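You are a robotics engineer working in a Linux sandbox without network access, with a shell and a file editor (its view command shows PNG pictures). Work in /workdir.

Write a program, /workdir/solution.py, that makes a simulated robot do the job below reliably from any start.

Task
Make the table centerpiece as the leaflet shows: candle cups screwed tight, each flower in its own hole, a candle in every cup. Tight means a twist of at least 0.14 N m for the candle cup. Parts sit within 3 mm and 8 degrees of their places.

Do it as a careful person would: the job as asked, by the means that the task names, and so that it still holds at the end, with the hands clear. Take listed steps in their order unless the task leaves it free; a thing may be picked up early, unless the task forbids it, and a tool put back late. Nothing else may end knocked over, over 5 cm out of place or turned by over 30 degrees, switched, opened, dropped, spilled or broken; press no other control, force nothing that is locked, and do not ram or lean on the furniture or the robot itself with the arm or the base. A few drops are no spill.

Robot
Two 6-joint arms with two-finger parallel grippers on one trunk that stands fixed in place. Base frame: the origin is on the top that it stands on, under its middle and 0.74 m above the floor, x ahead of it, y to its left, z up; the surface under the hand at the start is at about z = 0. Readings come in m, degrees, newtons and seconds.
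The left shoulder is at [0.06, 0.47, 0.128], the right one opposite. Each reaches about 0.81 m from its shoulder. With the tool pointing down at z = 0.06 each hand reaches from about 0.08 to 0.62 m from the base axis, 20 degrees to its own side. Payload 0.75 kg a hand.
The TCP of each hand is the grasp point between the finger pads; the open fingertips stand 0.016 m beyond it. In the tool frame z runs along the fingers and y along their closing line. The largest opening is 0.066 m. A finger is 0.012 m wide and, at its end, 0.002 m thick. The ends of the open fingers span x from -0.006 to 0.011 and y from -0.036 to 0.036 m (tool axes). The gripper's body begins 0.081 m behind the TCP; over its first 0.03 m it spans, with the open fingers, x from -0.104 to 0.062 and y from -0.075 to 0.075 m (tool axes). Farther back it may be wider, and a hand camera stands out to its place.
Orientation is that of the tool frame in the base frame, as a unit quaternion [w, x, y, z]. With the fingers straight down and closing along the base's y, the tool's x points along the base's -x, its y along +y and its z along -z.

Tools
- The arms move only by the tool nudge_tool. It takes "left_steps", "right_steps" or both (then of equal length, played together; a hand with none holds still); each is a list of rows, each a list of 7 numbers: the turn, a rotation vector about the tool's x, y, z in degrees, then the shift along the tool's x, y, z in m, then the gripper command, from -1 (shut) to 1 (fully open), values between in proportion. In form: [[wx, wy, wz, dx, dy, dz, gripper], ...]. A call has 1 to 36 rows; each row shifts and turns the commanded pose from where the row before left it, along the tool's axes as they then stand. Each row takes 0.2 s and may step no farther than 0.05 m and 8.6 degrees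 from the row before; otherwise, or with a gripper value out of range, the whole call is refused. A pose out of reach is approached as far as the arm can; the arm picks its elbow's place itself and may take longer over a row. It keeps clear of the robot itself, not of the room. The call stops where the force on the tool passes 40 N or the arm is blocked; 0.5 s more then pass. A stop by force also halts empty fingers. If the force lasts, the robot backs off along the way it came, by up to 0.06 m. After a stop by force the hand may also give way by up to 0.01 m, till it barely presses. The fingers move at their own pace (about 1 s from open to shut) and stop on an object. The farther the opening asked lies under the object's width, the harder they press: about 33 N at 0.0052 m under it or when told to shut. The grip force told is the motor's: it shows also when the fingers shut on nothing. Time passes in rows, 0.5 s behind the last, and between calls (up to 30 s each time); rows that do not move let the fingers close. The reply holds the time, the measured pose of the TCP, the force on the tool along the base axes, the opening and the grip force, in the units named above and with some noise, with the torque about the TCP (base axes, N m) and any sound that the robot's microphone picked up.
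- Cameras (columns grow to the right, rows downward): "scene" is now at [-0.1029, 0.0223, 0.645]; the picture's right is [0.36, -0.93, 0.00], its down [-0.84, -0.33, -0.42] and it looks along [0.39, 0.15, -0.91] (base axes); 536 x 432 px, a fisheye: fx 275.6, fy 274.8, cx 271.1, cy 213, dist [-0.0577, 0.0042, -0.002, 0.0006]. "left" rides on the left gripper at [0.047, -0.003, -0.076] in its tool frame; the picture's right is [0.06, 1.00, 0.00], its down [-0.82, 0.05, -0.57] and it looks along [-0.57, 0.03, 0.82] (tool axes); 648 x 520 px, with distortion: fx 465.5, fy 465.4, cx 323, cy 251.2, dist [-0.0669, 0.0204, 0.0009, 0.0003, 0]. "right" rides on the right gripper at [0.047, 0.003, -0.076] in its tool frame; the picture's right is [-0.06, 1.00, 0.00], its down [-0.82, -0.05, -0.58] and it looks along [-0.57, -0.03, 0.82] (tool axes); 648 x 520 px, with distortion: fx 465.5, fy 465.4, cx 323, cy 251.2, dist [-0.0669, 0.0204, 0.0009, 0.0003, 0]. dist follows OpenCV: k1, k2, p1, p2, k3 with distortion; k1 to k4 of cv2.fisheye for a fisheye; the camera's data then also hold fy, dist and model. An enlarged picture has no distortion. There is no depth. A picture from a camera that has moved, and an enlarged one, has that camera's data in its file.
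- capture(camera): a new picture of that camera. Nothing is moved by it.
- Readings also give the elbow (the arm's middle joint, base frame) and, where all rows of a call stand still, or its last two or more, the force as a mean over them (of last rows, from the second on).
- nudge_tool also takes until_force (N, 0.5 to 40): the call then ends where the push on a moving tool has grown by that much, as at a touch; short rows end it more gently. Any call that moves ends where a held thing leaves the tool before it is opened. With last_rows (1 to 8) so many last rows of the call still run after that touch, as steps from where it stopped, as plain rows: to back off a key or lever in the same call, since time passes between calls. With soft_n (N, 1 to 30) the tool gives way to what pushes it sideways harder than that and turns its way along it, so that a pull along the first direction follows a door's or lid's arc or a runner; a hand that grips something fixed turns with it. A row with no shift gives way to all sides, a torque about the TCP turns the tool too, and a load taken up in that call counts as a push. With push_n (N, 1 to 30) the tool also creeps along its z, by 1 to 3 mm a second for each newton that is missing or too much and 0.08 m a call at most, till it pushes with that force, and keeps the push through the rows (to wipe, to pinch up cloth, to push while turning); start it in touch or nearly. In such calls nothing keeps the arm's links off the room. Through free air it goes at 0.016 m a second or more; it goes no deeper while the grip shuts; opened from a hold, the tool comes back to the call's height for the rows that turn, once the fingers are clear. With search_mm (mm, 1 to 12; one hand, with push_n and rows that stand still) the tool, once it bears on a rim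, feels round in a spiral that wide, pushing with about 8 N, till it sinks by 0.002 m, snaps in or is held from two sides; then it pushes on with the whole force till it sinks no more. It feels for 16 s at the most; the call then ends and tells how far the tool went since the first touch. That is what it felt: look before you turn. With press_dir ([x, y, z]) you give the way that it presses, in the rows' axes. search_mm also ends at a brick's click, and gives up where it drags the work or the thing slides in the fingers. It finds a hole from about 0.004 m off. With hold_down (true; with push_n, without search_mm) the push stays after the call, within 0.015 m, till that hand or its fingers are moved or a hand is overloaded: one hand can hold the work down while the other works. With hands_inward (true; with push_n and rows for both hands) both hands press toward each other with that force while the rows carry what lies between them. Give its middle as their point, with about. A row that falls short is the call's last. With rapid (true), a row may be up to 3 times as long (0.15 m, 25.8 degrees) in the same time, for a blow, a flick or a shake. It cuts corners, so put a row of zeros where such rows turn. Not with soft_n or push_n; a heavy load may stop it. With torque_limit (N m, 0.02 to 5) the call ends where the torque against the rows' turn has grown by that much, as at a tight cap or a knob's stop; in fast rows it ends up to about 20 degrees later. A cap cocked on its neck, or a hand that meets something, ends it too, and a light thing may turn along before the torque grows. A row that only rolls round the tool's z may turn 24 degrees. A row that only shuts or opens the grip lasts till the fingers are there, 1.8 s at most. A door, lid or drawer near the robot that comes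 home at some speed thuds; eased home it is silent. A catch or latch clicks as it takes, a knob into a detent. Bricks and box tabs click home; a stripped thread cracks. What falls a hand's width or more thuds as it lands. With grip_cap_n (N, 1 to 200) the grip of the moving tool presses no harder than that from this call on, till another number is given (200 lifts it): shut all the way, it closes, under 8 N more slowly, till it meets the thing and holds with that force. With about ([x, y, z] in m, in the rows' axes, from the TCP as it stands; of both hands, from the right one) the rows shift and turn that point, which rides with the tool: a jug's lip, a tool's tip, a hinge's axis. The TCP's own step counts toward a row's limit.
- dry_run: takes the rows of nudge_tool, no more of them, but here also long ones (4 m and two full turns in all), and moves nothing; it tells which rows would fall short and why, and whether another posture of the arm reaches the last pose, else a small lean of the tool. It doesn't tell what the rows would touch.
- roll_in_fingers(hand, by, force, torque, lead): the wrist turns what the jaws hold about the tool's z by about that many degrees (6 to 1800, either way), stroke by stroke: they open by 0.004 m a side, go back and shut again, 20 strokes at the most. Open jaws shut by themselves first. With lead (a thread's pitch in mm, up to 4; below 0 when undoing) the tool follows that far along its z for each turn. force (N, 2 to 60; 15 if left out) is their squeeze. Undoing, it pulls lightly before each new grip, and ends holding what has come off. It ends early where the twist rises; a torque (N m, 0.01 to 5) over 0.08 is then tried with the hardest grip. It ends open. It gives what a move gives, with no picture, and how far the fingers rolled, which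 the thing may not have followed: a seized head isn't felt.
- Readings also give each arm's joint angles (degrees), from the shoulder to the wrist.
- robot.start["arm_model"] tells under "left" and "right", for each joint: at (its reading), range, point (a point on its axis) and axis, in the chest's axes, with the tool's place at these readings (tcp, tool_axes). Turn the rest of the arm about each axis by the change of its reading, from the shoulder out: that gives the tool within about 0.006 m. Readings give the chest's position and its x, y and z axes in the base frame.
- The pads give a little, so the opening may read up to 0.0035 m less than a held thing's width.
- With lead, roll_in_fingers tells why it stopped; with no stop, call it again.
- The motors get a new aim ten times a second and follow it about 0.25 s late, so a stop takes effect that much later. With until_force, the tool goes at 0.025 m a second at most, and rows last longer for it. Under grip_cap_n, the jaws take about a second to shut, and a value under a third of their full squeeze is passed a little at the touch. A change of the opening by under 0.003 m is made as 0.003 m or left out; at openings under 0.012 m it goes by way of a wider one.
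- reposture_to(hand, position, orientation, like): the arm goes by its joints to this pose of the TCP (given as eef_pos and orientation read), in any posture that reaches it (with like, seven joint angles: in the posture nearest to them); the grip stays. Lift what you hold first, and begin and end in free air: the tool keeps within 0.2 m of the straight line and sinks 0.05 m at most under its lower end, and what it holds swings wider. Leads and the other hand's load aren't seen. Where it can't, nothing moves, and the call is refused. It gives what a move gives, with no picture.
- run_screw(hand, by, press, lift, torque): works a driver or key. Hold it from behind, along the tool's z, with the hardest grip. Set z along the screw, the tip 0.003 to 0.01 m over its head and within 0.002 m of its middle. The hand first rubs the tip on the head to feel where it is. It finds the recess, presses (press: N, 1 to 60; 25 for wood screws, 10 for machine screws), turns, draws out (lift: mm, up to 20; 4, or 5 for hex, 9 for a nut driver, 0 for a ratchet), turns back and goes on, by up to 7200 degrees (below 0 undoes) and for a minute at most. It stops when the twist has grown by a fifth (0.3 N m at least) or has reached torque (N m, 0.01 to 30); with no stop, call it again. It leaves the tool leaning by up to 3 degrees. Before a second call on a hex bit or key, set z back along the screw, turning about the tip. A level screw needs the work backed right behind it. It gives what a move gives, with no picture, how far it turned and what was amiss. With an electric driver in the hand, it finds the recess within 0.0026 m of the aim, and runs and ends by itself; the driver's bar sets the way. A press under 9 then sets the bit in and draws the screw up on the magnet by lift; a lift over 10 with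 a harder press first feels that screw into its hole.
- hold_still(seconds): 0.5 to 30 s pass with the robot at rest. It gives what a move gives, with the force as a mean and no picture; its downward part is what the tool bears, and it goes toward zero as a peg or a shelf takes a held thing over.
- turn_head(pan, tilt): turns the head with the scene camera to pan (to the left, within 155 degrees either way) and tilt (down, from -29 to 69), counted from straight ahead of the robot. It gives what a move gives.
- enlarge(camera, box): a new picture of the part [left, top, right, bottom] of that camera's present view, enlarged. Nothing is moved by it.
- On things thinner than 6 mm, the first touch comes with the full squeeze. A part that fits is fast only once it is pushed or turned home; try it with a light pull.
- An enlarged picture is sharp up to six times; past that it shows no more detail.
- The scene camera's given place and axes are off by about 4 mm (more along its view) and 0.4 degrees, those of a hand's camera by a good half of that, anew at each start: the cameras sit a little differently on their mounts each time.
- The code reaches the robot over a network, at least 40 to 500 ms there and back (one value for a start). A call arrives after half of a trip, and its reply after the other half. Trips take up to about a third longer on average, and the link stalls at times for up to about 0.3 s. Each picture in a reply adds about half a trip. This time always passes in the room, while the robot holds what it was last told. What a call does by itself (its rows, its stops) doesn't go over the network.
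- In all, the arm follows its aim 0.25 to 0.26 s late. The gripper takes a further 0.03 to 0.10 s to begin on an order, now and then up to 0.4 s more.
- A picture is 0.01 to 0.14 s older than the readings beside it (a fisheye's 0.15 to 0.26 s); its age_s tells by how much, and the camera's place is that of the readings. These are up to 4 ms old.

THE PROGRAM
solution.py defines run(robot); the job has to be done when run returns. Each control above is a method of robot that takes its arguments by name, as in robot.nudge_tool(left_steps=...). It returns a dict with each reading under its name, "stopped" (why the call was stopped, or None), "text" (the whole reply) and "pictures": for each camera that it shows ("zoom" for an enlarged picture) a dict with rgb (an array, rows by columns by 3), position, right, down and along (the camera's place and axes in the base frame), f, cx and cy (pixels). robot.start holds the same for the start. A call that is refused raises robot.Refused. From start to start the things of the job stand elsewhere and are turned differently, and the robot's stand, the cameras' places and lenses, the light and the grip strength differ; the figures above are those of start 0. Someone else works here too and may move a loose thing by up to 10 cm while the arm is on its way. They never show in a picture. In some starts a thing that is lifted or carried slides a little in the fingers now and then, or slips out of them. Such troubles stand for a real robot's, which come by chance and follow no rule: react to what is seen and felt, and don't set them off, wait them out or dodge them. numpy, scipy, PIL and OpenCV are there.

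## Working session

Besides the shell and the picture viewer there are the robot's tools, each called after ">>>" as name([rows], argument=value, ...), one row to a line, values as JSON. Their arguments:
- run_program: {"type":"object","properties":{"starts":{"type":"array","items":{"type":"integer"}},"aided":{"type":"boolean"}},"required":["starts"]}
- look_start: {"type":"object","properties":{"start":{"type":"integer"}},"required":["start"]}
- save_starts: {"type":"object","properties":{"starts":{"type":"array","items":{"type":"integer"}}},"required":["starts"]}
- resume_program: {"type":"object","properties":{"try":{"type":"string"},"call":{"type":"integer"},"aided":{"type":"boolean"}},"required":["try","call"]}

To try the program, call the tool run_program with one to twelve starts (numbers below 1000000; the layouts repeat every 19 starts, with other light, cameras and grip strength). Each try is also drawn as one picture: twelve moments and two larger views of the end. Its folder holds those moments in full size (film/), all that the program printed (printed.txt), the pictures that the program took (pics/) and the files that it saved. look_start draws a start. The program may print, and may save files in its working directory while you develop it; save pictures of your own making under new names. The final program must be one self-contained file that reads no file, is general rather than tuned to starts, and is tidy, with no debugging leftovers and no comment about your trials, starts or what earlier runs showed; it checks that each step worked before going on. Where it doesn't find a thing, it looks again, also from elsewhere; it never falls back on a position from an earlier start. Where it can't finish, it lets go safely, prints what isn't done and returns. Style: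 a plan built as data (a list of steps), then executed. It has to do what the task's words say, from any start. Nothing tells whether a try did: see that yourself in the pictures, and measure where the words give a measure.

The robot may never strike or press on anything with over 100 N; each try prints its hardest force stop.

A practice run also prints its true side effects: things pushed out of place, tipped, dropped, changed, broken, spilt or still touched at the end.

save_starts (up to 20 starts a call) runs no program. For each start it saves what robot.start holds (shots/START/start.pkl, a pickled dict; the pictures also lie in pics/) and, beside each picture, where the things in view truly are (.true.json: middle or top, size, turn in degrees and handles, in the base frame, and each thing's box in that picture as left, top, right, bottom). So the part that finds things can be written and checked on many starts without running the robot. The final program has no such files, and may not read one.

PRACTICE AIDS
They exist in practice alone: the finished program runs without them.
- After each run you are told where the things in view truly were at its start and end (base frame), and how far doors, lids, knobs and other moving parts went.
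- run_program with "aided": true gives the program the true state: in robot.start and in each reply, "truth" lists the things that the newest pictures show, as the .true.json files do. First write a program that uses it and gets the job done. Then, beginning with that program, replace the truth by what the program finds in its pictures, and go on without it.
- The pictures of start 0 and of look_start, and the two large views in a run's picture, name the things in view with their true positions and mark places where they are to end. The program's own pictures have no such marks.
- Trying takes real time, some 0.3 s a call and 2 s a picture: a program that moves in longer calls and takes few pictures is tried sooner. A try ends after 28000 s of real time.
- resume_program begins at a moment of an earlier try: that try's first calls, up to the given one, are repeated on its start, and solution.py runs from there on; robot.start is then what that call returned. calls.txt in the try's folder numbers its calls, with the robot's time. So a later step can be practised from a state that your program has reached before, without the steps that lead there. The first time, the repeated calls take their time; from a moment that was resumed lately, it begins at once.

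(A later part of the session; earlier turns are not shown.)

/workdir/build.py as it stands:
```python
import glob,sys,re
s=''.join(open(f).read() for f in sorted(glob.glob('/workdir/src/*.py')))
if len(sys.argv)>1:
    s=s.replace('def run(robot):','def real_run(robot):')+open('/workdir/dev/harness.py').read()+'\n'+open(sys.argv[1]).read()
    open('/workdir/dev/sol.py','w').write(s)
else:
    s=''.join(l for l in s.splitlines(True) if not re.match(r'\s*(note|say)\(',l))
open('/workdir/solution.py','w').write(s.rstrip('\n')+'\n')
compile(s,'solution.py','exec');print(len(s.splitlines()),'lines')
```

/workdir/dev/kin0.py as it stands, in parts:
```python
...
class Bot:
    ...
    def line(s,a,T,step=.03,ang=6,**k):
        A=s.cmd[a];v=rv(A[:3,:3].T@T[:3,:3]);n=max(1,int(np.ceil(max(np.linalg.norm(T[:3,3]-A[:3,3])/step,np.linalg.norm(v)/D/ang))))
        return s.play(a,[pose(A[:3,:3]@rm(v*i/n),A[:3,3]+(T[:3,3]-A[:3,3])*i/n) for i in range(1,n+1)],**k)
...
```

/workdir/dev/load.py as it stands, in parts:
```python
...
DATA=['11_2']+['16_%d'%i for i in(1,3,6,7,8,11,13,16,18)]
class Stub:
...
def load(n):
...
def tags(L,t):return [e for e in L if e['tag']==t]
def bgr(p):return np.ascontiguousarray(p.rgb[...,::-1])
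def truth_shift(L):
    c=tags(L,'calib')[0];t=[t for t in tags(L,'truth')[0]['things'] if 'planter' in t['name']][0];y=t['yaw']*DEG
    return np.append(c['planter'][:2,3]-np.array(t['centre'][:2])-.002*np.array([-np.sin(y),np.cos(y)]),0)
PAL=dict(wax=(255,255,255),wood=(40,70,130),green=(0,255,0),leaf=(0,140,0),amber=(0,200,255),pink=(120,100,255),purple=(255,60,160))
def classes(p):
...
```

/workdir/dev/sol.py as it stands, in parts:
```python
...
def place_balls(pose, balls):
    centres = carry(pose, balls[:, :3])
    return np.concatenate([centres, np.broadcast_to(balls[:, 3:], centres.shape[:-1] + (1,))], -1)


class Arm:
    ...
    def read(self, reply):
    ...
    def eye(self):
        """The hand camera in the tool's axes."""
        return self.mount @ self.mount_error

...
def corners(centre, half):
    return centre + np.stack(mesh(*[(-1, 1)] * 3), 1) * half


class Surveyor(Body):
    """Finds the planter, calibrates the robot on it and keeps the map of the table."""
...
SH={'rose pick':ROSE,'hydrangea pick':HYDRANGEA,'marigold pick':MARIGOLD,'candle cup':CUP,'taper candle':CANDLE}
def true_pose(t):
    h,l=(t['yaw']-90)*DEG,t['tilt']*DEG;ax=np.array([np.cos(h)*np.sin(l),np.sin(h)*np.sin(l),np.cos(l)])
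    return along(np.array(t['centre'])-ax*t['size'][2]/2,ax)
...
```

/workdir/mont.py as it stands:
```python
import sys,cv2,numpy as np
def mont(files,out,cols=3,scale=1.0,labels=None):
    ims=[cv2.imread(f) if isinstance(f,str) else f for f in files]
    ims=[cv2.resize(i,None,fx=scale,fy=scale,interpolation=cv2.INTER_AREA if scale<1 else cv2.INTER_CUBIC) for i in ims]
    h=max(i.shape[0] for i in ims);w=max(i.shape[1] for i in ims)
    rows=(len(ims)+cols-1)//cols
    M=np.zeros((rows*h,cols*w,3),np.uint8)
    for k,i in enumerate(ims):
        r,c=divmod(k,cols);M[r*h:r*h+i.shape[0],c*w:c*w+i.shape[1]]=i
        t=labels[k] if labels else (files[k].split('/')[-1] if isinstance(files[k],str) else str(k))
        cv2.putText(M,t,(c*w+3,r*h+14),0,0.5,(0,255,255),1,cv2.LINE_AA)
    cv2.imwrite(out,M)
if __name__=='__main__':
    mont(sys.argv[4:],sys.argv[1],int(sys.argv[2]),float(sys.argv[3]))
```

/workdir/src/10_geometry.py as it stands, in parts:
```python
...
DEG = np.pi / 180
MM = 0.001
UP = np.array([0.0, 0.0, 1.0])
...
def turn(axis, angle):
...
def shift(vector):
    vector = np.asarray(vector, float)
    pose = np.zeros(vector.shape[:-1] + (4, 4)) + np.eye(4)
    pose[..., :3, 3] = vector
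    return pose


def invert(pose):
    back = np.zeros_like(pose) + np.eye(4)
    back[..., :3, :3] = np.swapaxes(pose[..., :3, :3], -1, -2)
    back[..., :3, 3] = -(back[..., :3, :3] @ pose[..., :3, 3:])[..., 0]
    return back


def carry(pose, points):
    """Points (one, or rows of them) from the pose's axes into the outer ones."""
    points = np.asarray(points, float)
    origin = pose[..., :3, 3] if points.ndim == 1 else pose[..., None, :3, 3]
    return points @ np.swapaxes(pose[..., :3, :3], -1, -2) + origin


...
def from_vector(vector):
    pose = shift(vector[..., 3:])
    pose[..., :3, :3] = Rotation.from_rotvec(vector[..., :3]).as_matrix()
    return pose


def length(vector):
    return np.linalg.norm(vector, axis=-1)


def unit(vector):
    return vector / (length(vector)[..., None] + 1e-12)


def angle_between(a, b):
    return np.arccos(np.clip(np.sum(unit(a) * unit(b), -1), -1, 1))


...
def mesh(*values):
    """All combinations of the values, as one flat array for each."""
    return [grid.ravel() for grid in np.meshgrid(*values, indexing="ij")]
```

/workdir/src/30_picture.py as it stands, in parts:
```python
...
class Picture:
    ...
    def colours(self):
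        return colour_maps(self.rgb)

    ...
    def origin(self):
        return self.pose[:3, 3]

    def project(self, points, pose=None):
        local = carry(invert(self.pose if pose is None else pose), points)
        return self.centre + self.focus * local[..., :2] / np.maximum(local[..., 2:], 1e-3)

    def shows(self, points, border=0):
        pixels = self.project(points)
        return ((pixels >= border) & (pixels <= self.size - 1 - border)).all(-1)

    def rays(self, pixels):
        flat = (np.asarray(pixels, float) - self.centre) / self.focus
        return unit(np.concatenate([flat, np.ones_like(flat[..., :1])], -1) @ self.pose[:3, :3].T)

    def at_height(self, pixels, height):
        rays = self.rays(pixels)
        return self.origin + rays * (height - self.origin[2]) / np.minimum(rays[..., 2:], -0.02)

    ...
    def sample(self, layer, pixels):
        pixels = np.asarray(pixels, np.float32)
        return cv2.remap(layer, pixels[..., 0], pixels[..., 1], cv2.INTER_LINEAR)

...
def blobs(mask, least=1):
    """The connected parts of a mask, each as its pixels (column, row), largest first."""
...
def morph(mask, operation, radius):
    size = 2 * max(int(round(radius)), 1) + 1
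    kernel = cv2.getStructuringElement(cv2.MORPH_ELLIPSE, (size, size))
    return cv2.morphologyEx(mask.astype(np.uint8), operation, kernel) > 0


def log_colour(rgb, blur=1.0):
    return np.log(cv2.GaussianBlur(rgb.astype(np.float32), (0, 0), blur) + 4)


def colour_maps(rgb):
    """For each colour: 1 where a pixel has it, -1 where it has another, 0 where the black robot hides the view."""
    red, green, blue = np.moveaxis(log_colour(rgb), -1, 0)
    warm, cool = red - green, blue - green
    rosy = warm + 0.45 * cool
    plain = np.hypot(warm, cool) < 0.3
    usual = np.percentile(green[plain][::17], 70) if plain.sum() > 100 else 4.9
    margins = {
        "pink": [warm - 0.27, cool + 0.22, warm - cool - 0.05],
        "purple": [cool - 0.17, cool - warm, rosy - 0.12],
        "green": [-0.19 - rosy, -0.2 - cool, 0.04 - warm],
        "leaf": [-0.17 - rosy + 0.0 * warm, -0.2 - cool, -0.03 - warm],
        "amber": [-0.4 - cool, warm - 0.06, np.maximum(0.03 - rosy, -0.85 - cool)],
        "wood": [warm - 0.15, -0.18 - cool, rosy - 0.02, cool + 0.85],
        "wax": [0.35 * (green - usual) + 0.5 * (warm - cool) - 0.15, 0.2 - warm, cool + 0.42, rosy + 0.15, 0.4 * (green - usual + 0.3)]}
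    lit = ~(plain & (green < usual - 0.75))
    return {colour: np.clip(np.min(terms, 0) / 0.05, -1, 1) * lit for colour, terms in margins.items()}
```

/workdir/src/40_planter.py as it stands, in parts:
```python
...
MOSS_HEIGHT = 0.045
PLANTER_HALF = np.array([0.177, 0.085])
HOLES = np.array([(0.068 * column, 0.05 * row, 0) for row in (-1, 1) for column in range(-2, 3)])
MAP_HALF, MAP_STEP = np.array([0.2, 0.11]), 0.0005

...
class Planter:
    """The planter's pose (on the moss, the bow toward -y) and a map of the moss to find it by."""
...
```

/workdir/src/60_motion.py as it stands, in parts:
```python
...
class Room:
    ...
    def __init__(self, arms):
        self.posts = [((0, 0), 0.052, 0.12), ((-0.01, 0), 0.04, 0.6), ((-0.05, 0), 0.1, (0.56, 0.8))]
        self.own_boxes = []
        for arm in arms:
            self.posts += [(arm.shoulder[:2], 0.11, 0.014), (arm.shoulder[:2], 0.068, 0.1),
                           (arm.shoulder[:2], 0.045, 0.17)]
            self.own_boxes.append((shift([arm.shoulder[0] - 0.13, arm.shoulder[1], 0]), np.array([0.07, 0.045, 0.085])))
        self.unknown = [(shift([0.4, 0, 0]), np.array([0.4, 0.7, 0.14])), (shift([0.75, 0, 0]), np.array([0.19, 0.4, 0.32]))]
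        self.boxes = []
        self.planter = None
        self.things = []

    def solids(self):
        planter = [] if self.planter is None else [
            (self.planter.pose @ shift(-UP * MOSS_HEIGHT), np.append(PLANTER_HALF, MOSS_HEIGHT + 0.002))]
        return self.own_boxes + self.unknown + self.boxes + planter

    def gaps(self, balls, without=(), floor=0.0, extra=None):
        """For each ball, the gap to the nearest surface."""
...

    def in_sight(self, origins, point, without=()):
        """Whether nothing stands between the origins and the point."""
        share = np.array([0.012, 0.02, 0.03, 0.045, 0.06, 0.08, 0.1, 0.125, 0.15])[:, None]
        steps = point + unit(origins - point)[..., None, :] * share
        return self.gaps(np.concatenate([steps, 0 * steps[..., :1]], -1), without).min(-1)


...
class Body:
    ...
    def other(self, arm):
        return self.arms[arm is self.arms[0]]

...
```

View /workdir/v/a.png

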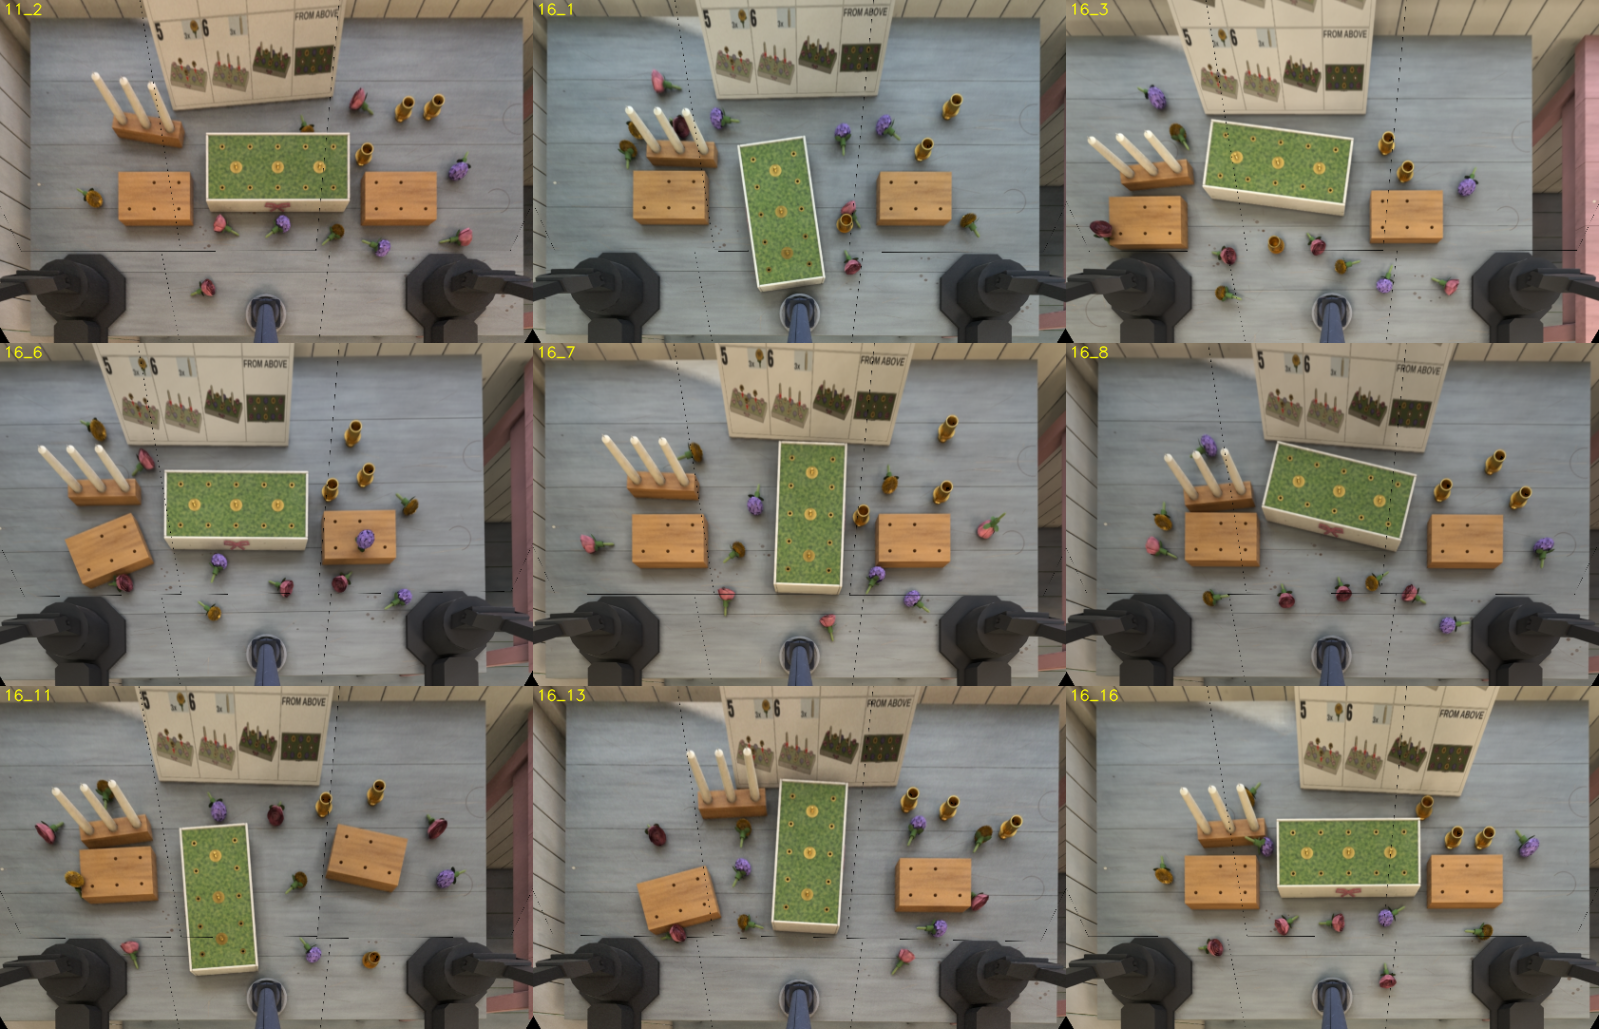

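```bash
cd /workdir; python3 - <<'EOF'
import re
s=open('src/30_picture.py').read()
a=s.index('def colour_maps')
s=s[:a]+'''def colour_maps(rgb):
    """For each colour: 1 where a pixel has it, -1 where it has another, 0 where the black robot hides the view."""
    red, green, blue = np.moveaxis(log_colour(rgb), -1, 0)
    warm, cool = red - green, blue - green
    rosy, glare = warm + 0.45 * cool, red - np.log(228)
    plain = np.hypot(warm, cool) < 0.3
    shade = green - (np.percentile(green[plain][::17], 70) if plain.sum() > 100 else 4.9)
    margins = {
        "pink": [warm - 0.27, cool + 0.22, warm - cool - 0.05],
        "purple": [cool - 0.17, cool - warm, rosy - 0.12],
        "green": [-0.19 - rosy, -0.2 - cool, 0.04 - warm, -glare],
        "amber": [np.maximum(np.min([-0.4 - cool, warm - 0.06, np.maximum(0.03 - rosy, -0.85 - cool)], 0),
                             np.min([glare, -0.25 - cool, -0.05 - rosy], 0))],
        "wood": [warm - 0.15, -0.18 - cool, rosy - 0.02, cool + 0.85],
        "wax": [0.35 * shade + 0.5 * (warm - cool) - 0.15, 0.2 - warm, cool + 0.42, rosy + 0.15, 0.4 * shade + 0.12]}
    lit = ~(plain & (shade < -0.75))
    return {colour: np.clip(np.min(terms, 0) / 0.05, -1, 1) * lit for colour, terms in margins.items()}
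'''
open('src/30_picture.py','w').write(s)
EOF
cat > src/45_things.py <<'EOF'

# ---------------------------------------------------------------- the parts

LEVELS = MM * np.array([0, 8, 20, 32, 45])  # the table, a hole in a rack, another part, a rack, the moss


class Shape:
    """A part that is round about its axis. Its z runs from the end that goes into the seat to the top.

    pieces: convex profiles (z, radius) with their colour; balls: (z, radius, colour) that fill it;
    holds: where it can be gripped (z, width); leans: how it may lie, the usual way first. All in mm and degrees.
    """

    def __init__(self, name, colour, middle, pieces, balls, holds, leans, stations):
        self.name, self.colour, self.middle = name, colour, UP * middle * MM
        spokes = turn(2, np.arange(0, 360, 10) * DEG)[:, :3, 0]
        self.pieces = [(shade, MM * np.concatenate([radius * spokes + z * UP for z, radius in profile]))
                       for shade, profile in pieces]
        self.points = np.concatenate([points for _, points in self.pieces])
        self.balls = MM * np.array([(0, 0, z, radius) for z, radius, _ in balls])
        self.ball_colours = np.array([shade for _, _, shade in balls])
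        self.holds = MM * np.array(holds, float)
        lean, heading, station, level = mesh(leans, np.arange(0, 360, 8), stations, LEVELS)
        keep = (heading == 0) | (lean % 180 > 0)
        self.rests = (turn(2, heading * DEG) @ turn(1, lean * DEG) @ shift(-UP * MM * station[:, None]))[keep]
        self.rest_levels, self.rest_is_odd = level[keep], lean[keep] != leans[0]
        self.rest_heights = self.rest_levels - carry(self.rests, self.points[::3])[..., 2].min(1)


def flower(name, colour, middle, width, lean, head):
    stem = [("green", [(0, 1.2), (4.5, 3), (24, 3)]), ("green", [(24, 6.5), (39, 6.5)])]
    balls = [(z, radius, "green") for z, radius in ((4, 3), (11, 3), (18, 3), (28, 6.5), (35, 6.5))]
    return Shape(name, colour, middle, stem + [(colour, head)], balls + [(middle, width / 2, colour)],
                 [(27, 13), (middle, width)], (lean, 0, 15, 30, 45, 58, lean + 11, lean - 9, 115, 130, 150, 180), [middle])


ROSE = flower("rose", "pink", 55, 38, 71, [(39.5, 7), (43, 13), (50, 17.5), (62, 20), (66, 15)])
HYDRANGEA = flower("hydrangea", "purple", 58, 39, 90, [(41, 8), (46, 15.5), (53, 19.5), (62, 19.5), (69, 15.5), (74, 7)])
MARIGOLD = flower("marigold", "amber", 54, 35, 90, [(42, 8), (46, 15), (52, 18.3), (57, 18.3), (62, 14.5), (66, 7)])
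FLOWERS = (ROSE, HYDRANGEA, MARIGOLD)
CUP = Shape("candle cup", "amber", 21,
            [("amber", [(0, 13), (15, 13)]), ("amber", [(15, 21), (17, 21)]), ("amber", [(17, 14.7), (40, 14.7)])],
            [(10, 14, "amber"), (17, 19, "amber"), (31, 16, "amber")], [(39, 30)], (0, 60, 105, 180), [21])
CANDLE = Shape("candle", "wax", 60, [("wax", [(0, 11), (115, 8.3)])],
               [(z, 11 - z / 43, "wax") for z in range(11, 120, 12)], [(100, 17.5), (70, 19), (30, 21)],
               (0, 90), range(15, 115, 8))
SHAPES = (CUP, *FLOWERS, CANDLE)


class Thing:
    """A part on the table, in a hand or in its seat."""

    def __init__(self, shape, pose, quality=1.0):
        self.shape, self.pose, self.quality = shape, pose, quality
        self.holder = self.seat = None

    @property
    def middle(self):
        return carry(self.pose, self.shape.middle)

    def balls(self):
        return place_balls(self.pose, self.shape.balls)


def hold_pose(station, angle, beyond=0.0):
    """A part in the tool's axes: gripped at that station, its lower end turned from the tool's z toward x."""
    return shift(UP * np.asarray(beyond)[..., None]) @ turn(1, angle + np.pi) @ shift(-UP * np.asarray(station)[..., None])

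EOF
cat > src/50_seeing.py <<'EOF'

# ---------------------------------------------------------------- finding parts in pictures

def outline(shape, pose, picture):
    """For each piece of the part: spots on its outline, their pixels and their outward normals."""
    scale, hulls = picture.scale(carry(pose, shape.middle)), []
    for _, points in shape.pieces:
        points = carry(pose, points)
        pixels = picture.project(points)
        order = cv2.convexHull(pixels.astype(np.float32), returnPoints=False).ravel()
        sides = pixels[np.roll(order, -1)] - pixels[order]
        hulls.append((points[np.append(order, order[0])], pixels[order], unit(sides[:, ::-1] * [1, -1]),
                      np.append(0, np.cumsum(length(sides)))))
    for piece, (points, _, normals, arc) in enumerate(hulls):
        marks = np.arange(0, arc[-1], max(1.5 * MM * scale, arc[-1] / 300))
        spots = np.stack([np.interp(marks, arc, column) for column in points.T], 1)
        pixels, normals = picture.project(spots), normals[np.searchsorted(arc, marks, "right") - 1]
        free = picture.shows(spots, 3)
        for _, ring, outward, _ in hulls[:piece] + hulls[piece + 1:]:
            free &= ((pixels[:, None] - ring) * outward).sum(-1).max(1) > MM * scale
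        if free.any():
            yield piece, spots[free], pixels[free], normals[free]


def find_edges(picture, colour, pixels, normals, reach, band):
    """How far out from each pixel the colour ends (pixels), whether it clearly does, and whether it is missing."""
    steps = np.arange(-reach - band, reach + band) + 0.5
    values = picture.sample(picture.colours[colour], pixels[:, None] + steps[:, None] * normals[:, None])
    sums = np.cumsum(np.pad(values, ((0, 0), (1, 0))), 1) / band
    inner, outer = sums[:, band:-band] - sums[:, :-2 * band], sums[:, 2 * band:] - sums[:, band:-band]
    offsets, strength = np.arange(-reach, reach + 1), np.minimum(inner, -outer)
    rows, best = np.arange(len(pixels)), np.argmax(strength - 0.3 * np.abs(offsets) / reach, 1)
    return offsets[best] + 0.5 * band * (inner + outer)[rows, best], strength[rows, best] > 0.4, inner.max(1) < -0.3


def fit_part(shape, pose, pictures, doubt=(10 * MM, 10 * MM, 3 * MM), sway=(0.3, 0.3, 0.1), pivot=None):
    """The pose near that one whose outline lies on the edges in the pictures, and the share of it that does.

    doubt and sway tell how far the pivot and the direction of the axis may differ along each axis.
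    """
    pivot, first, swell = shape.middle if pivot is None else pivot, pose, np.zeros(3)
    for reach in MM * np.array([7, 5, 3, 2, 2]):
        centre, rows, misses, weights, judged = carry(pose, pivot), [np.zeros((0, 9))], [[]], [[]], 1e-6
        for picture in pictures:
            scale = picture.scale(centre)
            for piece, spots, pixels, normals in outline(shape, pose, picture):
                colour = shape.pieces[piece][0]
                miss, clear, missing = find_edges(picture, colour, pixels, normals, int(reach * scale) + 1,
                                                  int(1.2 * MM * scale) + 2)
                slant = (normals * (picture.centre - pixels)).sum(1, keepdims=True) / picture.focus
                across = np.concatenate([normals, slant], 1) @ picture.pose[:3, :3].T
                rows.append(np.concatenate([np.cross(spots - centre, across), across, np.eye(3)[[piece] * len(spots)]], 1)[clear])
                misses.append(miss[clear] / scale)
                weights.append(np.full(clear.sum(), 1 / ((0.3 if colour == "green" else 0.6) * MM + 0.4 / scale)))
                judged += np.where(clear, 1, np.where(missing, 1.5, 0.5)).sum()
        rows, misses, weights = (np.concatenate(parts) for parts in (rows, misses, weights))
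        prior = np.eye(9)
        prior[:3, :3] = np.cross(np.eye(3), pose[:3, 2]).T
        spread = np.concatenate([sway, doubt, [0.6 * MM] * 3])
        wanted = np.concatenate([first[:3, 2] - pose[:3, 2], carry(first, pivot) - centre, np.zeros(3)])
        step = np.append(np.zeros(6), swell)
        for loose in (reach, reach / 2, reach / 3):
            trust = weights / np.sqrt(1 + ((rows @ step - misses) / loose) ** 2) ** 2 / 2
            step = np.linalg.lstsq(np.concatenate([rows * trust[:, None], prior / spread[:, None], [[*pose[:3, 2], *[0] * 6]]]),
                                   np.concatenate([misses * trust, wanted / spread, [0]]), rcond=None)[0]
        pose, swell = shift(centre) @ from_vector(step[:6]) @ shift(-centre) @ pose, step[6:]
    return pose, np.exp(-((rows[:, :6] @ step[:6] + rows[:, 6:] @ np.clip(swell, -MM, MM) - misses) / (1.8 * MM)) ** 2).sum() / judged


def likeness(shape, poses, picture):
    """For each pose, how well the part's balls cover their colours and no more of them."""
    centres = carry(poses, shape.balls[:, :3])
    pixels = picture.project(centres)
    scale = picture.focus / np.maximum((centres - picture.origin) @ picture.pose[:3, 2], 0.02)
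    radii, spokes = shape.balls[:, 3] * scale, turn(2, np.arange(6) * 60 * DEG)[:, :2, 0]
    score = 0
    for ball, colour in enumerate(shape.ball_colours):
        rings = np.stack([0.65 * radii[:, ball], radii[:, ball] + 3.5 * MM * scale[:, ball]], 1)
        spots = pixels[:, ball, None] + (rings[:, :, None, None] * spokes).reshape(len(poses), 12, 2)
        values = picture.sample(picture.colours[colour], spots)
        covered = length(spots[:, :, None] - pixels[:, None]) < radii[:, None] * 1.1
        inner = values[:, :6] * ~covered[:, :6, (shape.ball_colours != colour) & (colour == "green")].any(-1)
        outer = np.maximum(values[:, 6:], 0) * ~covered[:, 6:].any(-1)
        score = score + (inner - 0.7 * outer).mean(1) * np.sqrt(shape.balls[ball, 3])
    return score / np.sqrt(shape.balls[:, 3]).sum()


def seeds(picture, colour):
    """The middles of the patches of a colour that are as wide as a part, widest first, with their radii."""
    mask = morph(picture.colours[colour] > 0, cv2.MORPH_CLOSE, 1)
    depth = cv2.GaussianBlur(cv2.distanceTransform(mask.astype(np.uint8), cv2.DIST_L2, 5), (0, 0), 1.5)
    pixels = np.argwhere((depth > 3) & (depth >= cv2.dilate(depth, np.ones((13, 13)))))[:, ::-1]
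    spots = picture.at_height(pixels, 0.03)
    radii = depth[pixels[:, 1], pixels[:, 0]] * ((spots - picture.origin) @ picture.pose[:3, 2]) / picture.focus
    least, most = (6 * MM, 19 * MM) if colour == "wax" else (7 * MM, 32 * MM)
    return [(radius, pixel) for radius, pixel in zip(radii, pixels) if least < radius < most]


def explains(thing, picture, pixel, colour):
    """Whether the thing accounts for that colour at the pixel."""
    balls = thing.balls()[thing.shape.ball_colours == colour]
    return (length(np.cross(balls[:, :3] - picture.origin, picture.rays(pixel))) < balls[:, 3] + 5 * MM).any()


def guess(shape, picture, pixel, pictures, room):
    """The part that fits best where the pixel looks, or None."""
    poses = shift(picture.at_height(pixel, shape.rest_heights[:, None])) @ shape.rests
    middles = carry(poses, shape.middle)
    over = shape.rest_levels - room.ground(middles)
    possible = (room.gaps(np.pad(middles, ((0, 0), (0, 1))), room.things) > 4 * MM) & (over > -0.03)
    if shape is CANDLE:
        possible &= np.where(shape.rest_is_odd, np.abs(over) < 0.005, over < -0.02)
    if not possible.any():
        return None
    poses, odd = poses[possible], (0.04 * shape.rest_is_odd + 0.1 * np.minimum(np.abs(over) / 0.008, 1 + 20 * over))[possible]
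    pictures = [other for other in pictures if other.shows(middles[possible], -20).any()]
    scores = sum(likeness(shape, poses, other) for other in pictures) - odd
    if scores.max() < 0.05:
        return None
    return Thing(shape, *fit_part(shape, poses[np.argmax(scores)], pictures))


def recognise(pictures, room, known=(), shapes=SHAPES):
    """The parts that the pictures show besides the known ones."""
    found = []
    for colour in dict.fromkeys(shape.colour for shape in shapes):
        patches = [(radius, pixel, picture) for picture in pictures for radius, pixel in seeds(picture, colour)]
        for _, pixel, picture in sorted(patches, key=lambda patch: -patch[0]):
            if room.is_fitting(picture, pixel, colour) or any(explains(thing, picture, pixel, colour) for thing in (*known, *found)):
                continue
            guesses = [guess(shape, picture, pixel, pictures, room) for shape in shapes if shape.colour == colour]
            best = max(filter(None, guesses), key=lambda thing: thing.quality, default=None)
            if best and best.quality > 0.3 and all(length(best.middle - thing.middle) > 0.02 for thing in (*known, *found)):
                found.append(best)
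    return found


# ---------------------------------------------------------------- finding the racks and the leaflet

TABLE_CENTRE, TABLE_HALF, TABLE_STEP = np.array([0.36, 0, 0]), np.array([0.42, 0.66]), 0.003
RACK_HEIGHT = 0.032


def top_view(pictures, colour, height, room):
    """A colour's map as it lies at that height over the table; 0 where the planter hides it."""
    x, y = np.meshgrid(*[np.arange(-half, half + TABLE_STEP / 2, TABLE_STEP) for half in TABLE_HALF])
    points = TABLE_CENTRE + np.stack([x, y, 0 * x + height], -1)
    view = np.clip(sum(picture.sample(picture.colours[colour], picture.project(points)) for picture in pictures), -1, 1)
    for level in (height, MOSS_HEIGHT):
        crossing = points + (pictures[0].origin - points) * (level - height) / (pictures[0].origin[2] - height)
        view[(np.abs(carry(invert(room.planter.pose), crossing)[..., :2]) < PLANTER_HALF + 0.004).all(-1)] = 0
    return view


def take_rectangle(view, half, angles):
    """The rectangle that the top view fills best: its pose and how well. It is wiped from the view."""
    size = int(length(np.array(view.shape)))
    inner = np.round(2 * half / TABLE_STEP).astype(int) // 2 * 2 + 1
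    best = (-np.inf,)
    for angle in angles:
        warp = cv2.getRotationMatrix2D((view.shape[1] / 2, view.shape[0] / 2), angle, 1)
        warp[:, 2] += size / 2 - np.array(view.shape[::-1]) / 2
        turned = cv2.warpAffine(view, warp, (size, size))
        inside, wider = (cv2.boxFilter(turned, -1, tuple(sides.tolist()), normalize=False) for sides in (inner, inner + 6))
        _, score, _, spot = cv2.minMaxLoc((inside - 0.5 * (wider - inside)) / inner.prod())
        best = max(best, (score, angle, tuple(cv2.invertAffineTransform(warp) @ [*spot, 1])))
    score, angle, spot = best
    cv2.fillConvexPoly(view, np.round(cv2.boxPoints((spot, tuple((inner + 2.0).tolist()), angle))).astype(np.int32), 0)
    return shift(TABLE_CENTRE + [*(np.array(spot) * TABLE_STEP - TABLE_HALF), 0]) @ turn(2, angle * DEG), score


def find_racks(pictures, room):
    """Boxes for the two flower racks and the candle rack."""
    wood = np.minimum(*[top_view(pictures, "wood", height, room) for height in (0, RACK_HEIGHT)])
    wood[(top_view(pictures, "wax", RACK_HEIGHT, room) > 0) & (wood < 0)] = -0.1
    racks = []
    for half in np.array([(0.083, 0.055), (0.083, 0.055), (0.085, 0.022)]):
        pose, score = take_rectangle(wood, half, np.arange(0.0, 180, 2))
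        if score > 0.25:
            racks.append((pose, np.append(half, RACK_HEIGHT)))
    return racks


def find_leaflet(pictures, room):
    """A box for the leaflet, which leans back from its lower edge, or None."""
    paper = top_view(pictures, "wax", 0, room)
    paper[:, int((0.7 - TABLE_CENTRE[0] + TABLE_HALF[0]) / TABLE_STEP):] = 0
    paper = np.where(morph(morph(paper > 0, cv2.MORPH_CLOSE, 2), cv2.MORPH_OPEN, 5), 1, np.minimum(paper, 0)).astype(np.float32)
    front = paper - np.roll(paper, 9, 1)
    pose, score = take_rectangle(front / 2, np.array([0.0135, 0.21]), np.arange(-25.0, 26, 1))
    half = np.array([0.15, 0.22, 0.22])
    return (pose @ shift([-0.0135, 0, 0]) @ turn(1, 25 * DEG) @ shift(half * [1, 0, 1]), half) if score > 0.3 else None
EOF
python3 - <<'EOF'
s=open('/workdir/src/60_motion.py').read()
s=s.replace('''        self.boxes = []
''','''        self.racks, self.leaflet = [], []
''').replace("self.unknown + self.boxes + planter","self.unknown + self.racks + self.leaflet + planter")
s=s.replace('''    def in_sight(''','''    def ground(self, points):
        """The height of the surface under the points."""
        height = np.zeros(len(points))
        for pose, half in self.racks + [(self.planter.pose, np.append(PLANTER_HALF, MOSS_HEIGHT))]:
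            height[(np.abs(carry(invert(pose), points)[:, :2]) < half[:2]).all(1)] = half[2]
        return height

    def is_fitting(self, picture, pixel, colour):
        """Whether the colour at the pixel is the planter's own: a brass disc, the bow or a wall."""
        pose = invert(self.planter.pose)
        spots = carry(pose, picture.at_height(pixel, np.arange(0, MOSS_HEIGHT + 0.001, 0.003)[:, None]))
        if colour == "amber":
            return length(STUDS - spots[-1]).min() < 0.012
        wall = np.abs((np.abs(spots[:, :2]) - PLANTER_HALF).max(1)) < 0.004
        return (wall & ((colour == "wax") | (colour == "pink") & (np.abs(spots[:, 0]) < 0.03) & (spots[:, 1] < 0))).any()

    def in_sight(''')
open('/workdir/src/60_motion.py','w').write(s)
s=open('/workdir/src/40_planter.py').read()
s=s.replace("MAP_HALF, MAP_STEP =","STUDS = np.array([(0.102 * column, 0, 0) for column in (-1, 0, 1)])\nMAP_HALF, MAP_STEP =",1)
open('/workdir/src/40_planter.py','w').write(s)
s=open('/workdir/dev/load.py').read()
s=s.replace("leaf=(0,140,0),","")
s+='''
def room_of(d,L):
    b=Surveyor(Stub(int(d.split('_')[1])));r=b.room;r.unknown=[]
    r.planter=Planter.__new__(Planter);r.planter.pose=tags(L,'calib')[0]['planter'].copy()
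    y=[t for t in tags(L,'truth')[0]['things'] if 'planter' in t['name']][0]['yaw']*DEG
    if r.planter.pose[:2,0]@[np.cos(y),np.sin(y)]<0:r.planter.pose=r.planter.pose@turn(2,np.pi)
    return b,r
def draw(im,p,things,boxes=()):
    for t in things:
        for k,s,px,n in outline(t.shape,t.pose,p):
            for u in px:im[int(round(u[1])),int(round(u[0]))]=(255,255,0) if t.shape is CUP else (0,0,255) if t.shape is CANDLE else (0,255,255)
        u=p.project(t.middle)
        if p.shows(t.middle):cv2.putText(im,'%.2f'%t.quality,(int(u[0])+15,int(u[1])-15),0,.45,(255,255,255),1)
    for pose,half in boxes:
        c=corners(0,half);c=carry(pose,c);c[:,2]=np.maximum(c[:,2],0);u=p.project(c)
        for i in range(8):
            for j in(1,2,4):
                if i&j and abs(u[[i,i^j]]).max()<3000:cv2.line(im,tuple(u[i].astype(int).tolist()),tuple(u[i^j].astype(int).tolist()),(255,0,0),1)
    return im
def compare(T,t,sh):
    S=SH[t['name']];tp=shift(sh)@true_pose(t);m=carry(tp,S.middle)
    c=min([x for x in T if x.shape.colour==S.colour],key=lambda x:length(x.middle-m),default=None)
    if c is None or length(c.middle-m)>.045:return None,None,None
    return c,(c.middle-m)*1e3,angle_between(c.pose[:3,2],tp[:3,2])/DEG
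'''
open('/workdir/dev/load.py','w').write(s)
EOF
cat > dev/t12.py <<'EOF'
from load import *
ims=[]
for d in DATA:
    L,P=load(d);S=[P[k] for k in P if P[k].cam=='scene'][-7:-1];b,r=room_of(d,L);t0=time.time()
    r.racks=find_racks(S,r);lf=find_leaflet(S,r);r.leaflet=[lf] if lf else [];t1=time.time()
    T=recognise(S,r);sh=truth_shift(L);o=[];used=[]
    for t in tags(L,'truth')[0]['things']:
        if t['name'] not in SH:continue
        c,e,a=compare(T,t,sh);used.append(c)
        if c is None:o.append('MISS %s %s'%(t['name'][:6],t['centre']))
        elif c.shape is not SH[t['name']]:o.append('WRONG %s q%.2f'%(t['name'][:8],c.quality))
        elif length(e)>5 or a>12:o.append('%s t%d e%.0f a%.0f q%.2f'%(t['name'][:6],t['tilt'],length(e),a,c.quality))
    o+=['EXTRA %s %s q%.2f'%(c.shape.name,c.middle.round(2),c.quality) for c in T if c not in used]
    print(d,len(r.racks),len(r.leaflet),len(T),'%.1f %.1f'%(t1-t0,time.time()-t1),'medq %.2f'%np.median([c.quality for c in T]),'; '.join(o))
    if d in sys.argv[1:]:ims+=[draw(bgr(p).copy(),p,T,r.racks+r.leaflet) for p in S]
if ims:mont(ims,'/workdir/v/a.png',3)
EOF
python3 build.py dev/exp4.py; cd dev; python3 t12.py 16_16
```

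```text
1202 lines
11_2 3 1 15 0.7 1.8 medq 0.68 rose p t71 e21 a18 q0.71; MISS marigo [0.483, -0.101, 0.019]; rose p t71 e15 a16 q0.73; rose p t71 e8 a5 q0.92; MISS taper  [0.49, 0.359, 0.071]; MISS taper  [0.48, 0.3, 0.071]; MISS taper  [0.47, 0.24, 0.071]; WRONG candle c q0.56; WRONG candle c q0.63; EXTRA candle cup [ 0.53 -0.42  0.02] q0.67; EXTRA candle [0.54 0.27 0.01] q0.66; EXTRA candle [0.56 0.35 0.01] q0.46; EXTRA candle [0.57 0.41 0.01] q0.74
16_1 3 1 15 0.8 1.5 medq 0.73 rose p t71 e6 a1 q0.49; marigo t90 e4 a14 q0.78; hydran t90 e17 a38 q0.84; rose p t71 e36 a133 q0.73; MISS marigo [0.491, 0.422, 0.019]; MISS taper  [0.416, 0.362, 0.071]; MISS taper  [0.414, 0.302, 0.071]; MISS taper  [0.412, 0.242, 0.071]; candle t0 e6 a99 q0.90; candle t0 e7 a108 q0.45; EXTRA candle cup [ 0.53 -0.39  0.02] q0.79; EXTRA candle [0.49 0.28 0.01] q0.33; EXTRA candle [0.48 0.34 0.01] q0.37; EXTRA candle [0.48 0.41 0.01] q0.61
16_3 3 1 18 0.7 4.0 medq 0.80 rose p t71 e10 a3 q0.93; hydran t90 e4 a95 q0.82; marigo t90 e22 a52 q0.68; rose p t71 e3 a87 q0.92; rose p t32 e6 a16 q0.79; rose p t71 e9 a11 q0.83; MISS taper  [0.353, 0.507, 0.071]; MISS taper  [0.359, 0.448, 0.071]; MISS taper  [0.366, 0.388, 0.071]; candle t0 e3 a155 q0.84; candle t0 e3 a104 q0.89; EXTRA marigold [ 0.41 -0.13  0.05] q0.57; EXTRA rose [-0.05 -0.56  0.05] q0.36; EXTRA rose [ 0.68 -0.65  0.02] q0.35; EXTRA candle [0.42 0.44 0.01] q0.65; EXTRA candle [0.41 0.57 0.01] q0.66; EXTRA candle [0.42 0.51 0.01] q0.64
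16_6 3 1 17 0.8 3.2 medq 0.75 rose p t71 e12 a10 q0.75; marigo t90 e10 a29 q0.74; marigo t90 e6 a3 q0.78; rose p t71 e6 a2 q0.77; rose p t71 e10 a14 q0.69; hydran t0 e7 a14 q0.88; hydran t90 e10 a6 q0.70; rose p t71 e8 a5 q0.88; MISS taper  [0.427, 0.468, 0.071]; MISS taper  [0.427, 0.408, 0.071]; MISS taper  [0.427, 0.348, 0.071]; WRONG candle c q0.52; candle t0 e7 a1 q0.88; EXTRA candle cup [ 0.46 -0.25  0.02] q0.58; EXTRA rose [ 0.74 -0.69  0.02] q0.36; EXTRA candle [0.49 0.4  0.01] q0.69; EXTRA candle [0.49 0.47 0.01] q0.77; EXTRA candle [0.49 0.54 0.01] q0.68
16_7 3 1 20 0.8 2.8 medq 0.75 rose p t71 e10 a5 q0.74; marigo t90 e1 a16 q0.75; rose p t71 e11 a11 q0.92; rose p t71 e7 a12 q0.87; hydran t90 e26 a58 q0.85; rose p t180 e12 a108 q0.53; MISS taper  [0.447, 0.408, 0.071]; MISS taper  [0.445, 0.348, 0.071]; MISS taper  [0.442, 0.288, 0.071]; WRONG candle c q0.72; EXTRA candle cup [ 0.36 -0.16  0.02] q0.85; EXTRA rose [-0.01 -0.68  0.02] q0.33; EXTRA candle [0.72 0.18 0.01] q0.33; EXTRA candle [0.65 0.18 0.01] q0.51; EXTRA candle [0.51 0.32 0.01] q0.71; EXTRA candle [0.52 0.4  0.01] q0.80; EXTRA candle [0.52 0.46 0.01] q0.82; EXTRA candle [0.61 0.13 0.01] q0.39
16_8 3 1 16 0.8 2.0 medq 0.80 hydran t90 e17 a61 q0.68; marigo t90 e8 a67 q0.78; rose p t71 e7 a2 q0.67; marigo t90 e22 a46 q0.75; rose p t71 e2 a64 q0.86; MISS taper  [0.403, 0.349, 0.071]; MISS taper  [0.41, 0.289, 0.071]; MISS taper  [0.417, 0.23, 0.071]; WRONG candle c q0.73; EXTRA candle cup [ 0.41 -0.48  0.02] q0.89; EXTRA candle [0.49 0.26 0.01] q0.59; EXTRA candle [0.48 0.33 0.01] q0.70; EXTRA candle [0.47 0.39 0.01] q0.62
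16_11 3 1 17 0.8 2.4 medq 0.81 marigo t30 e8 a18 q0.85; hydran t90 e3 a30 q0.93; MISS taper  [0.426, 0.445, 0.071]; MISS taper  [0.434, 0.385, 0.071]; MISS taper  [0.442, 0.326, 0.071]; candle t0 e1 a61 q0.67; WRONG candle c q0.81; EXTRA marigold [ 0.5  -0.26  0.05] q0.74; EXTRA candle [-0.1   0.62  0.01] q0.35; EXTRA candle [0.5  0.44 0.01] q0.81; EXTRA candle [0.51 0.37 0.01] q0.84; EXTRA candle [0.49 0.5  0.01] q0.69
16_13 3 1 16 0.8 2.2 medq 0.74 rose p t71 e37 a138 q0.69; hydran t90 e25 a49 q0.87; rose p t72 e3 a81 q0.45; rose p t71 e1 a15 q0.82; MISS hydran [0.432, -0.29, 0.02]; hydran t90 e28 a54 q0.83; rose p t71 e5 a10 q0.83; MISS taper  [0.504, 0.233, 0.071]; MISS taper  [0.507, 0.174, 0.071]; MISS taper  [0.511, 0.114, 0.071]; candle t0 e2 a99 q0.75; EXTRA candle cup [ 0.44 -0.54  0.02] q0.69; EXTRA hydrangea [ 0.42 -0.28  0.06] q0.70; EXTRA candle [0.59 0.12 0.01] q0.73; EXTRA candle [0.58 0.26 0.01] q0.65; EXTRA candle [0.58 0.19 0.01] q0.75
16_16 3 1 18 0.7 2.1 medq 0.80 marigo t90 e11 a50 q0.83; hydran t132 e20 a54 q0.54; MISS marigo [0.529, 0.203, 0.019]; rose p t71 e8 a6 q0.83; MISS taper  [0.425, 0.313, 0.071]; MISS taper  [0.428, 0.254, 0.071]; MISS taper  [0.432, 0.194, 0.071]; WRONG candle c q0.60; WRONG candle c q0.66; EXTRA candle cup [ 0.49 -0.23  0.02] q0.65; EXTRA candle [0.74 0.08 0.01] q0.51; EXTRA candle [ 0.75 -0.4   0.01] q0.44; EXTRA candle [0.5  0.36 0.01] q0.82; EXTRA candle [0.5  0.22 0.01] q0.79; EXTRA candle [0.5  0.29 0.01] q0.77; EXTRA candle [-0.11  0.61  0.01] q0.42
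16_18 3 1 17 0.7 2.0 medq 0.73 MISS rose p [0.448, 0.304, 0.013]; rose p t71 e21 a20 q0.91; rose p t71 e4 a21 q0.66; rose p t180 e14 a27 q0.49; MISS taper  [0.369, 0.371, 0.071]; MISS taper  [0.367, 0.311, 0.071]; MISS taper  [0.365, 0.251, 0.071]; EXTRA candle cup [ 0.11 -0.34  0.02] q0.73; EXTRA rose [ 0.51 -0.64  0.02] q0.38; EXTRA rose [-0.05 -0.64  0.02] q0.31; EXTRA candle [0.43 0.42 0.01] q0.70; EXTRA candle [0.43 0.29 0.01] q0.64; EXTRA candle [0.43 0.35 0.01] q0.48
```

View /workdir/v/a.png

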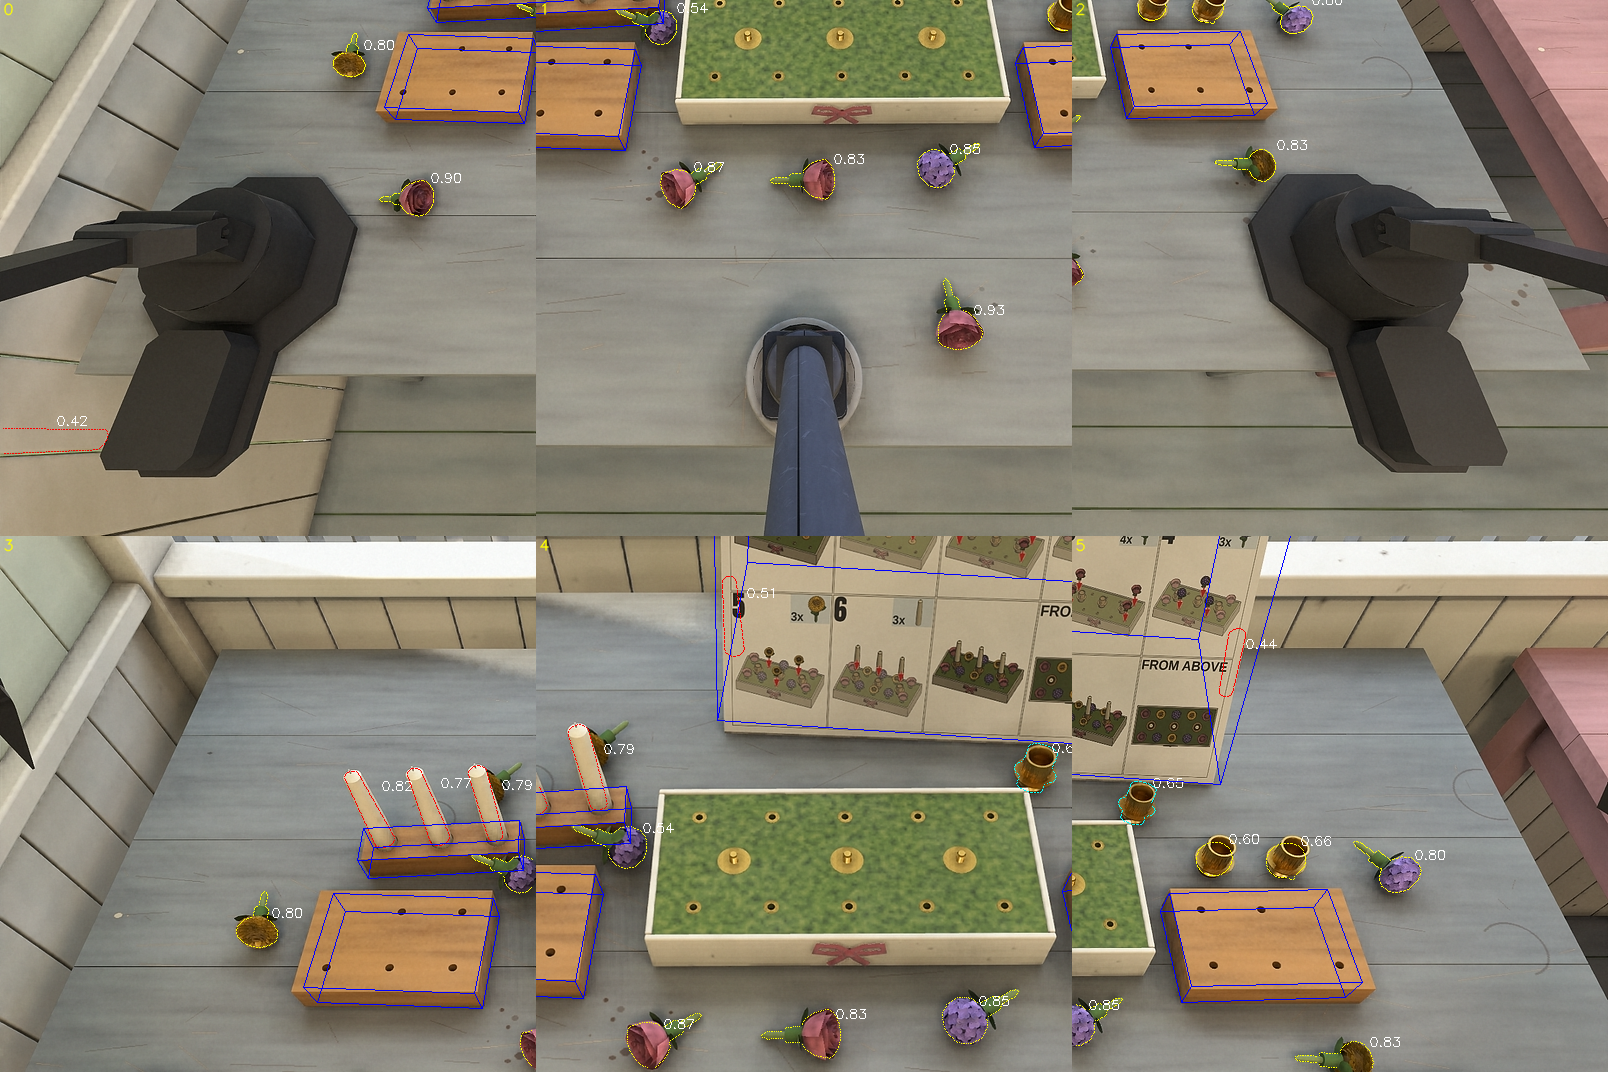

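```bash
cd /workdir/dev; cat > t13.py <<'EOF'
from load import *
for d in DATA[:6]:
    L,P=load(d);S=[P[k] for k in P if P[k].cam=='scene'][-7:-1];b,r=room_of(d,L)
    w=np.minimum(*[top_view(S,'wood',h,r) for h in(0,.032)])
    m=morph(morph(w>0,cv2.MORPH_OPEN,1),cv2.MORPH_CLOSE,1)
    print(d,[np.round(np.sort(cv2.minAreaRect(p.astype(np.float32))[1])*3+3) for p in blobs(m,300)])
EOF
python3 t13.py
```

```text
11_2 [array([126., 180.]), array([126., 180.]), array([120., 195.])]
16_1 [array([198., 201.]), array([120., 177.])]
16_3 [array([126., 180.]), array([120., 180.]), array([ 47., 169.])]
16_6 [array([126., 182.]), array([123., 180.]), array([ 45., 168.])]
16_7 [array([123., 180.]), array([123., 180.]), array([ 47., 170.])]
16_8 [array([182., 198.]), array([123., 180.])]
```

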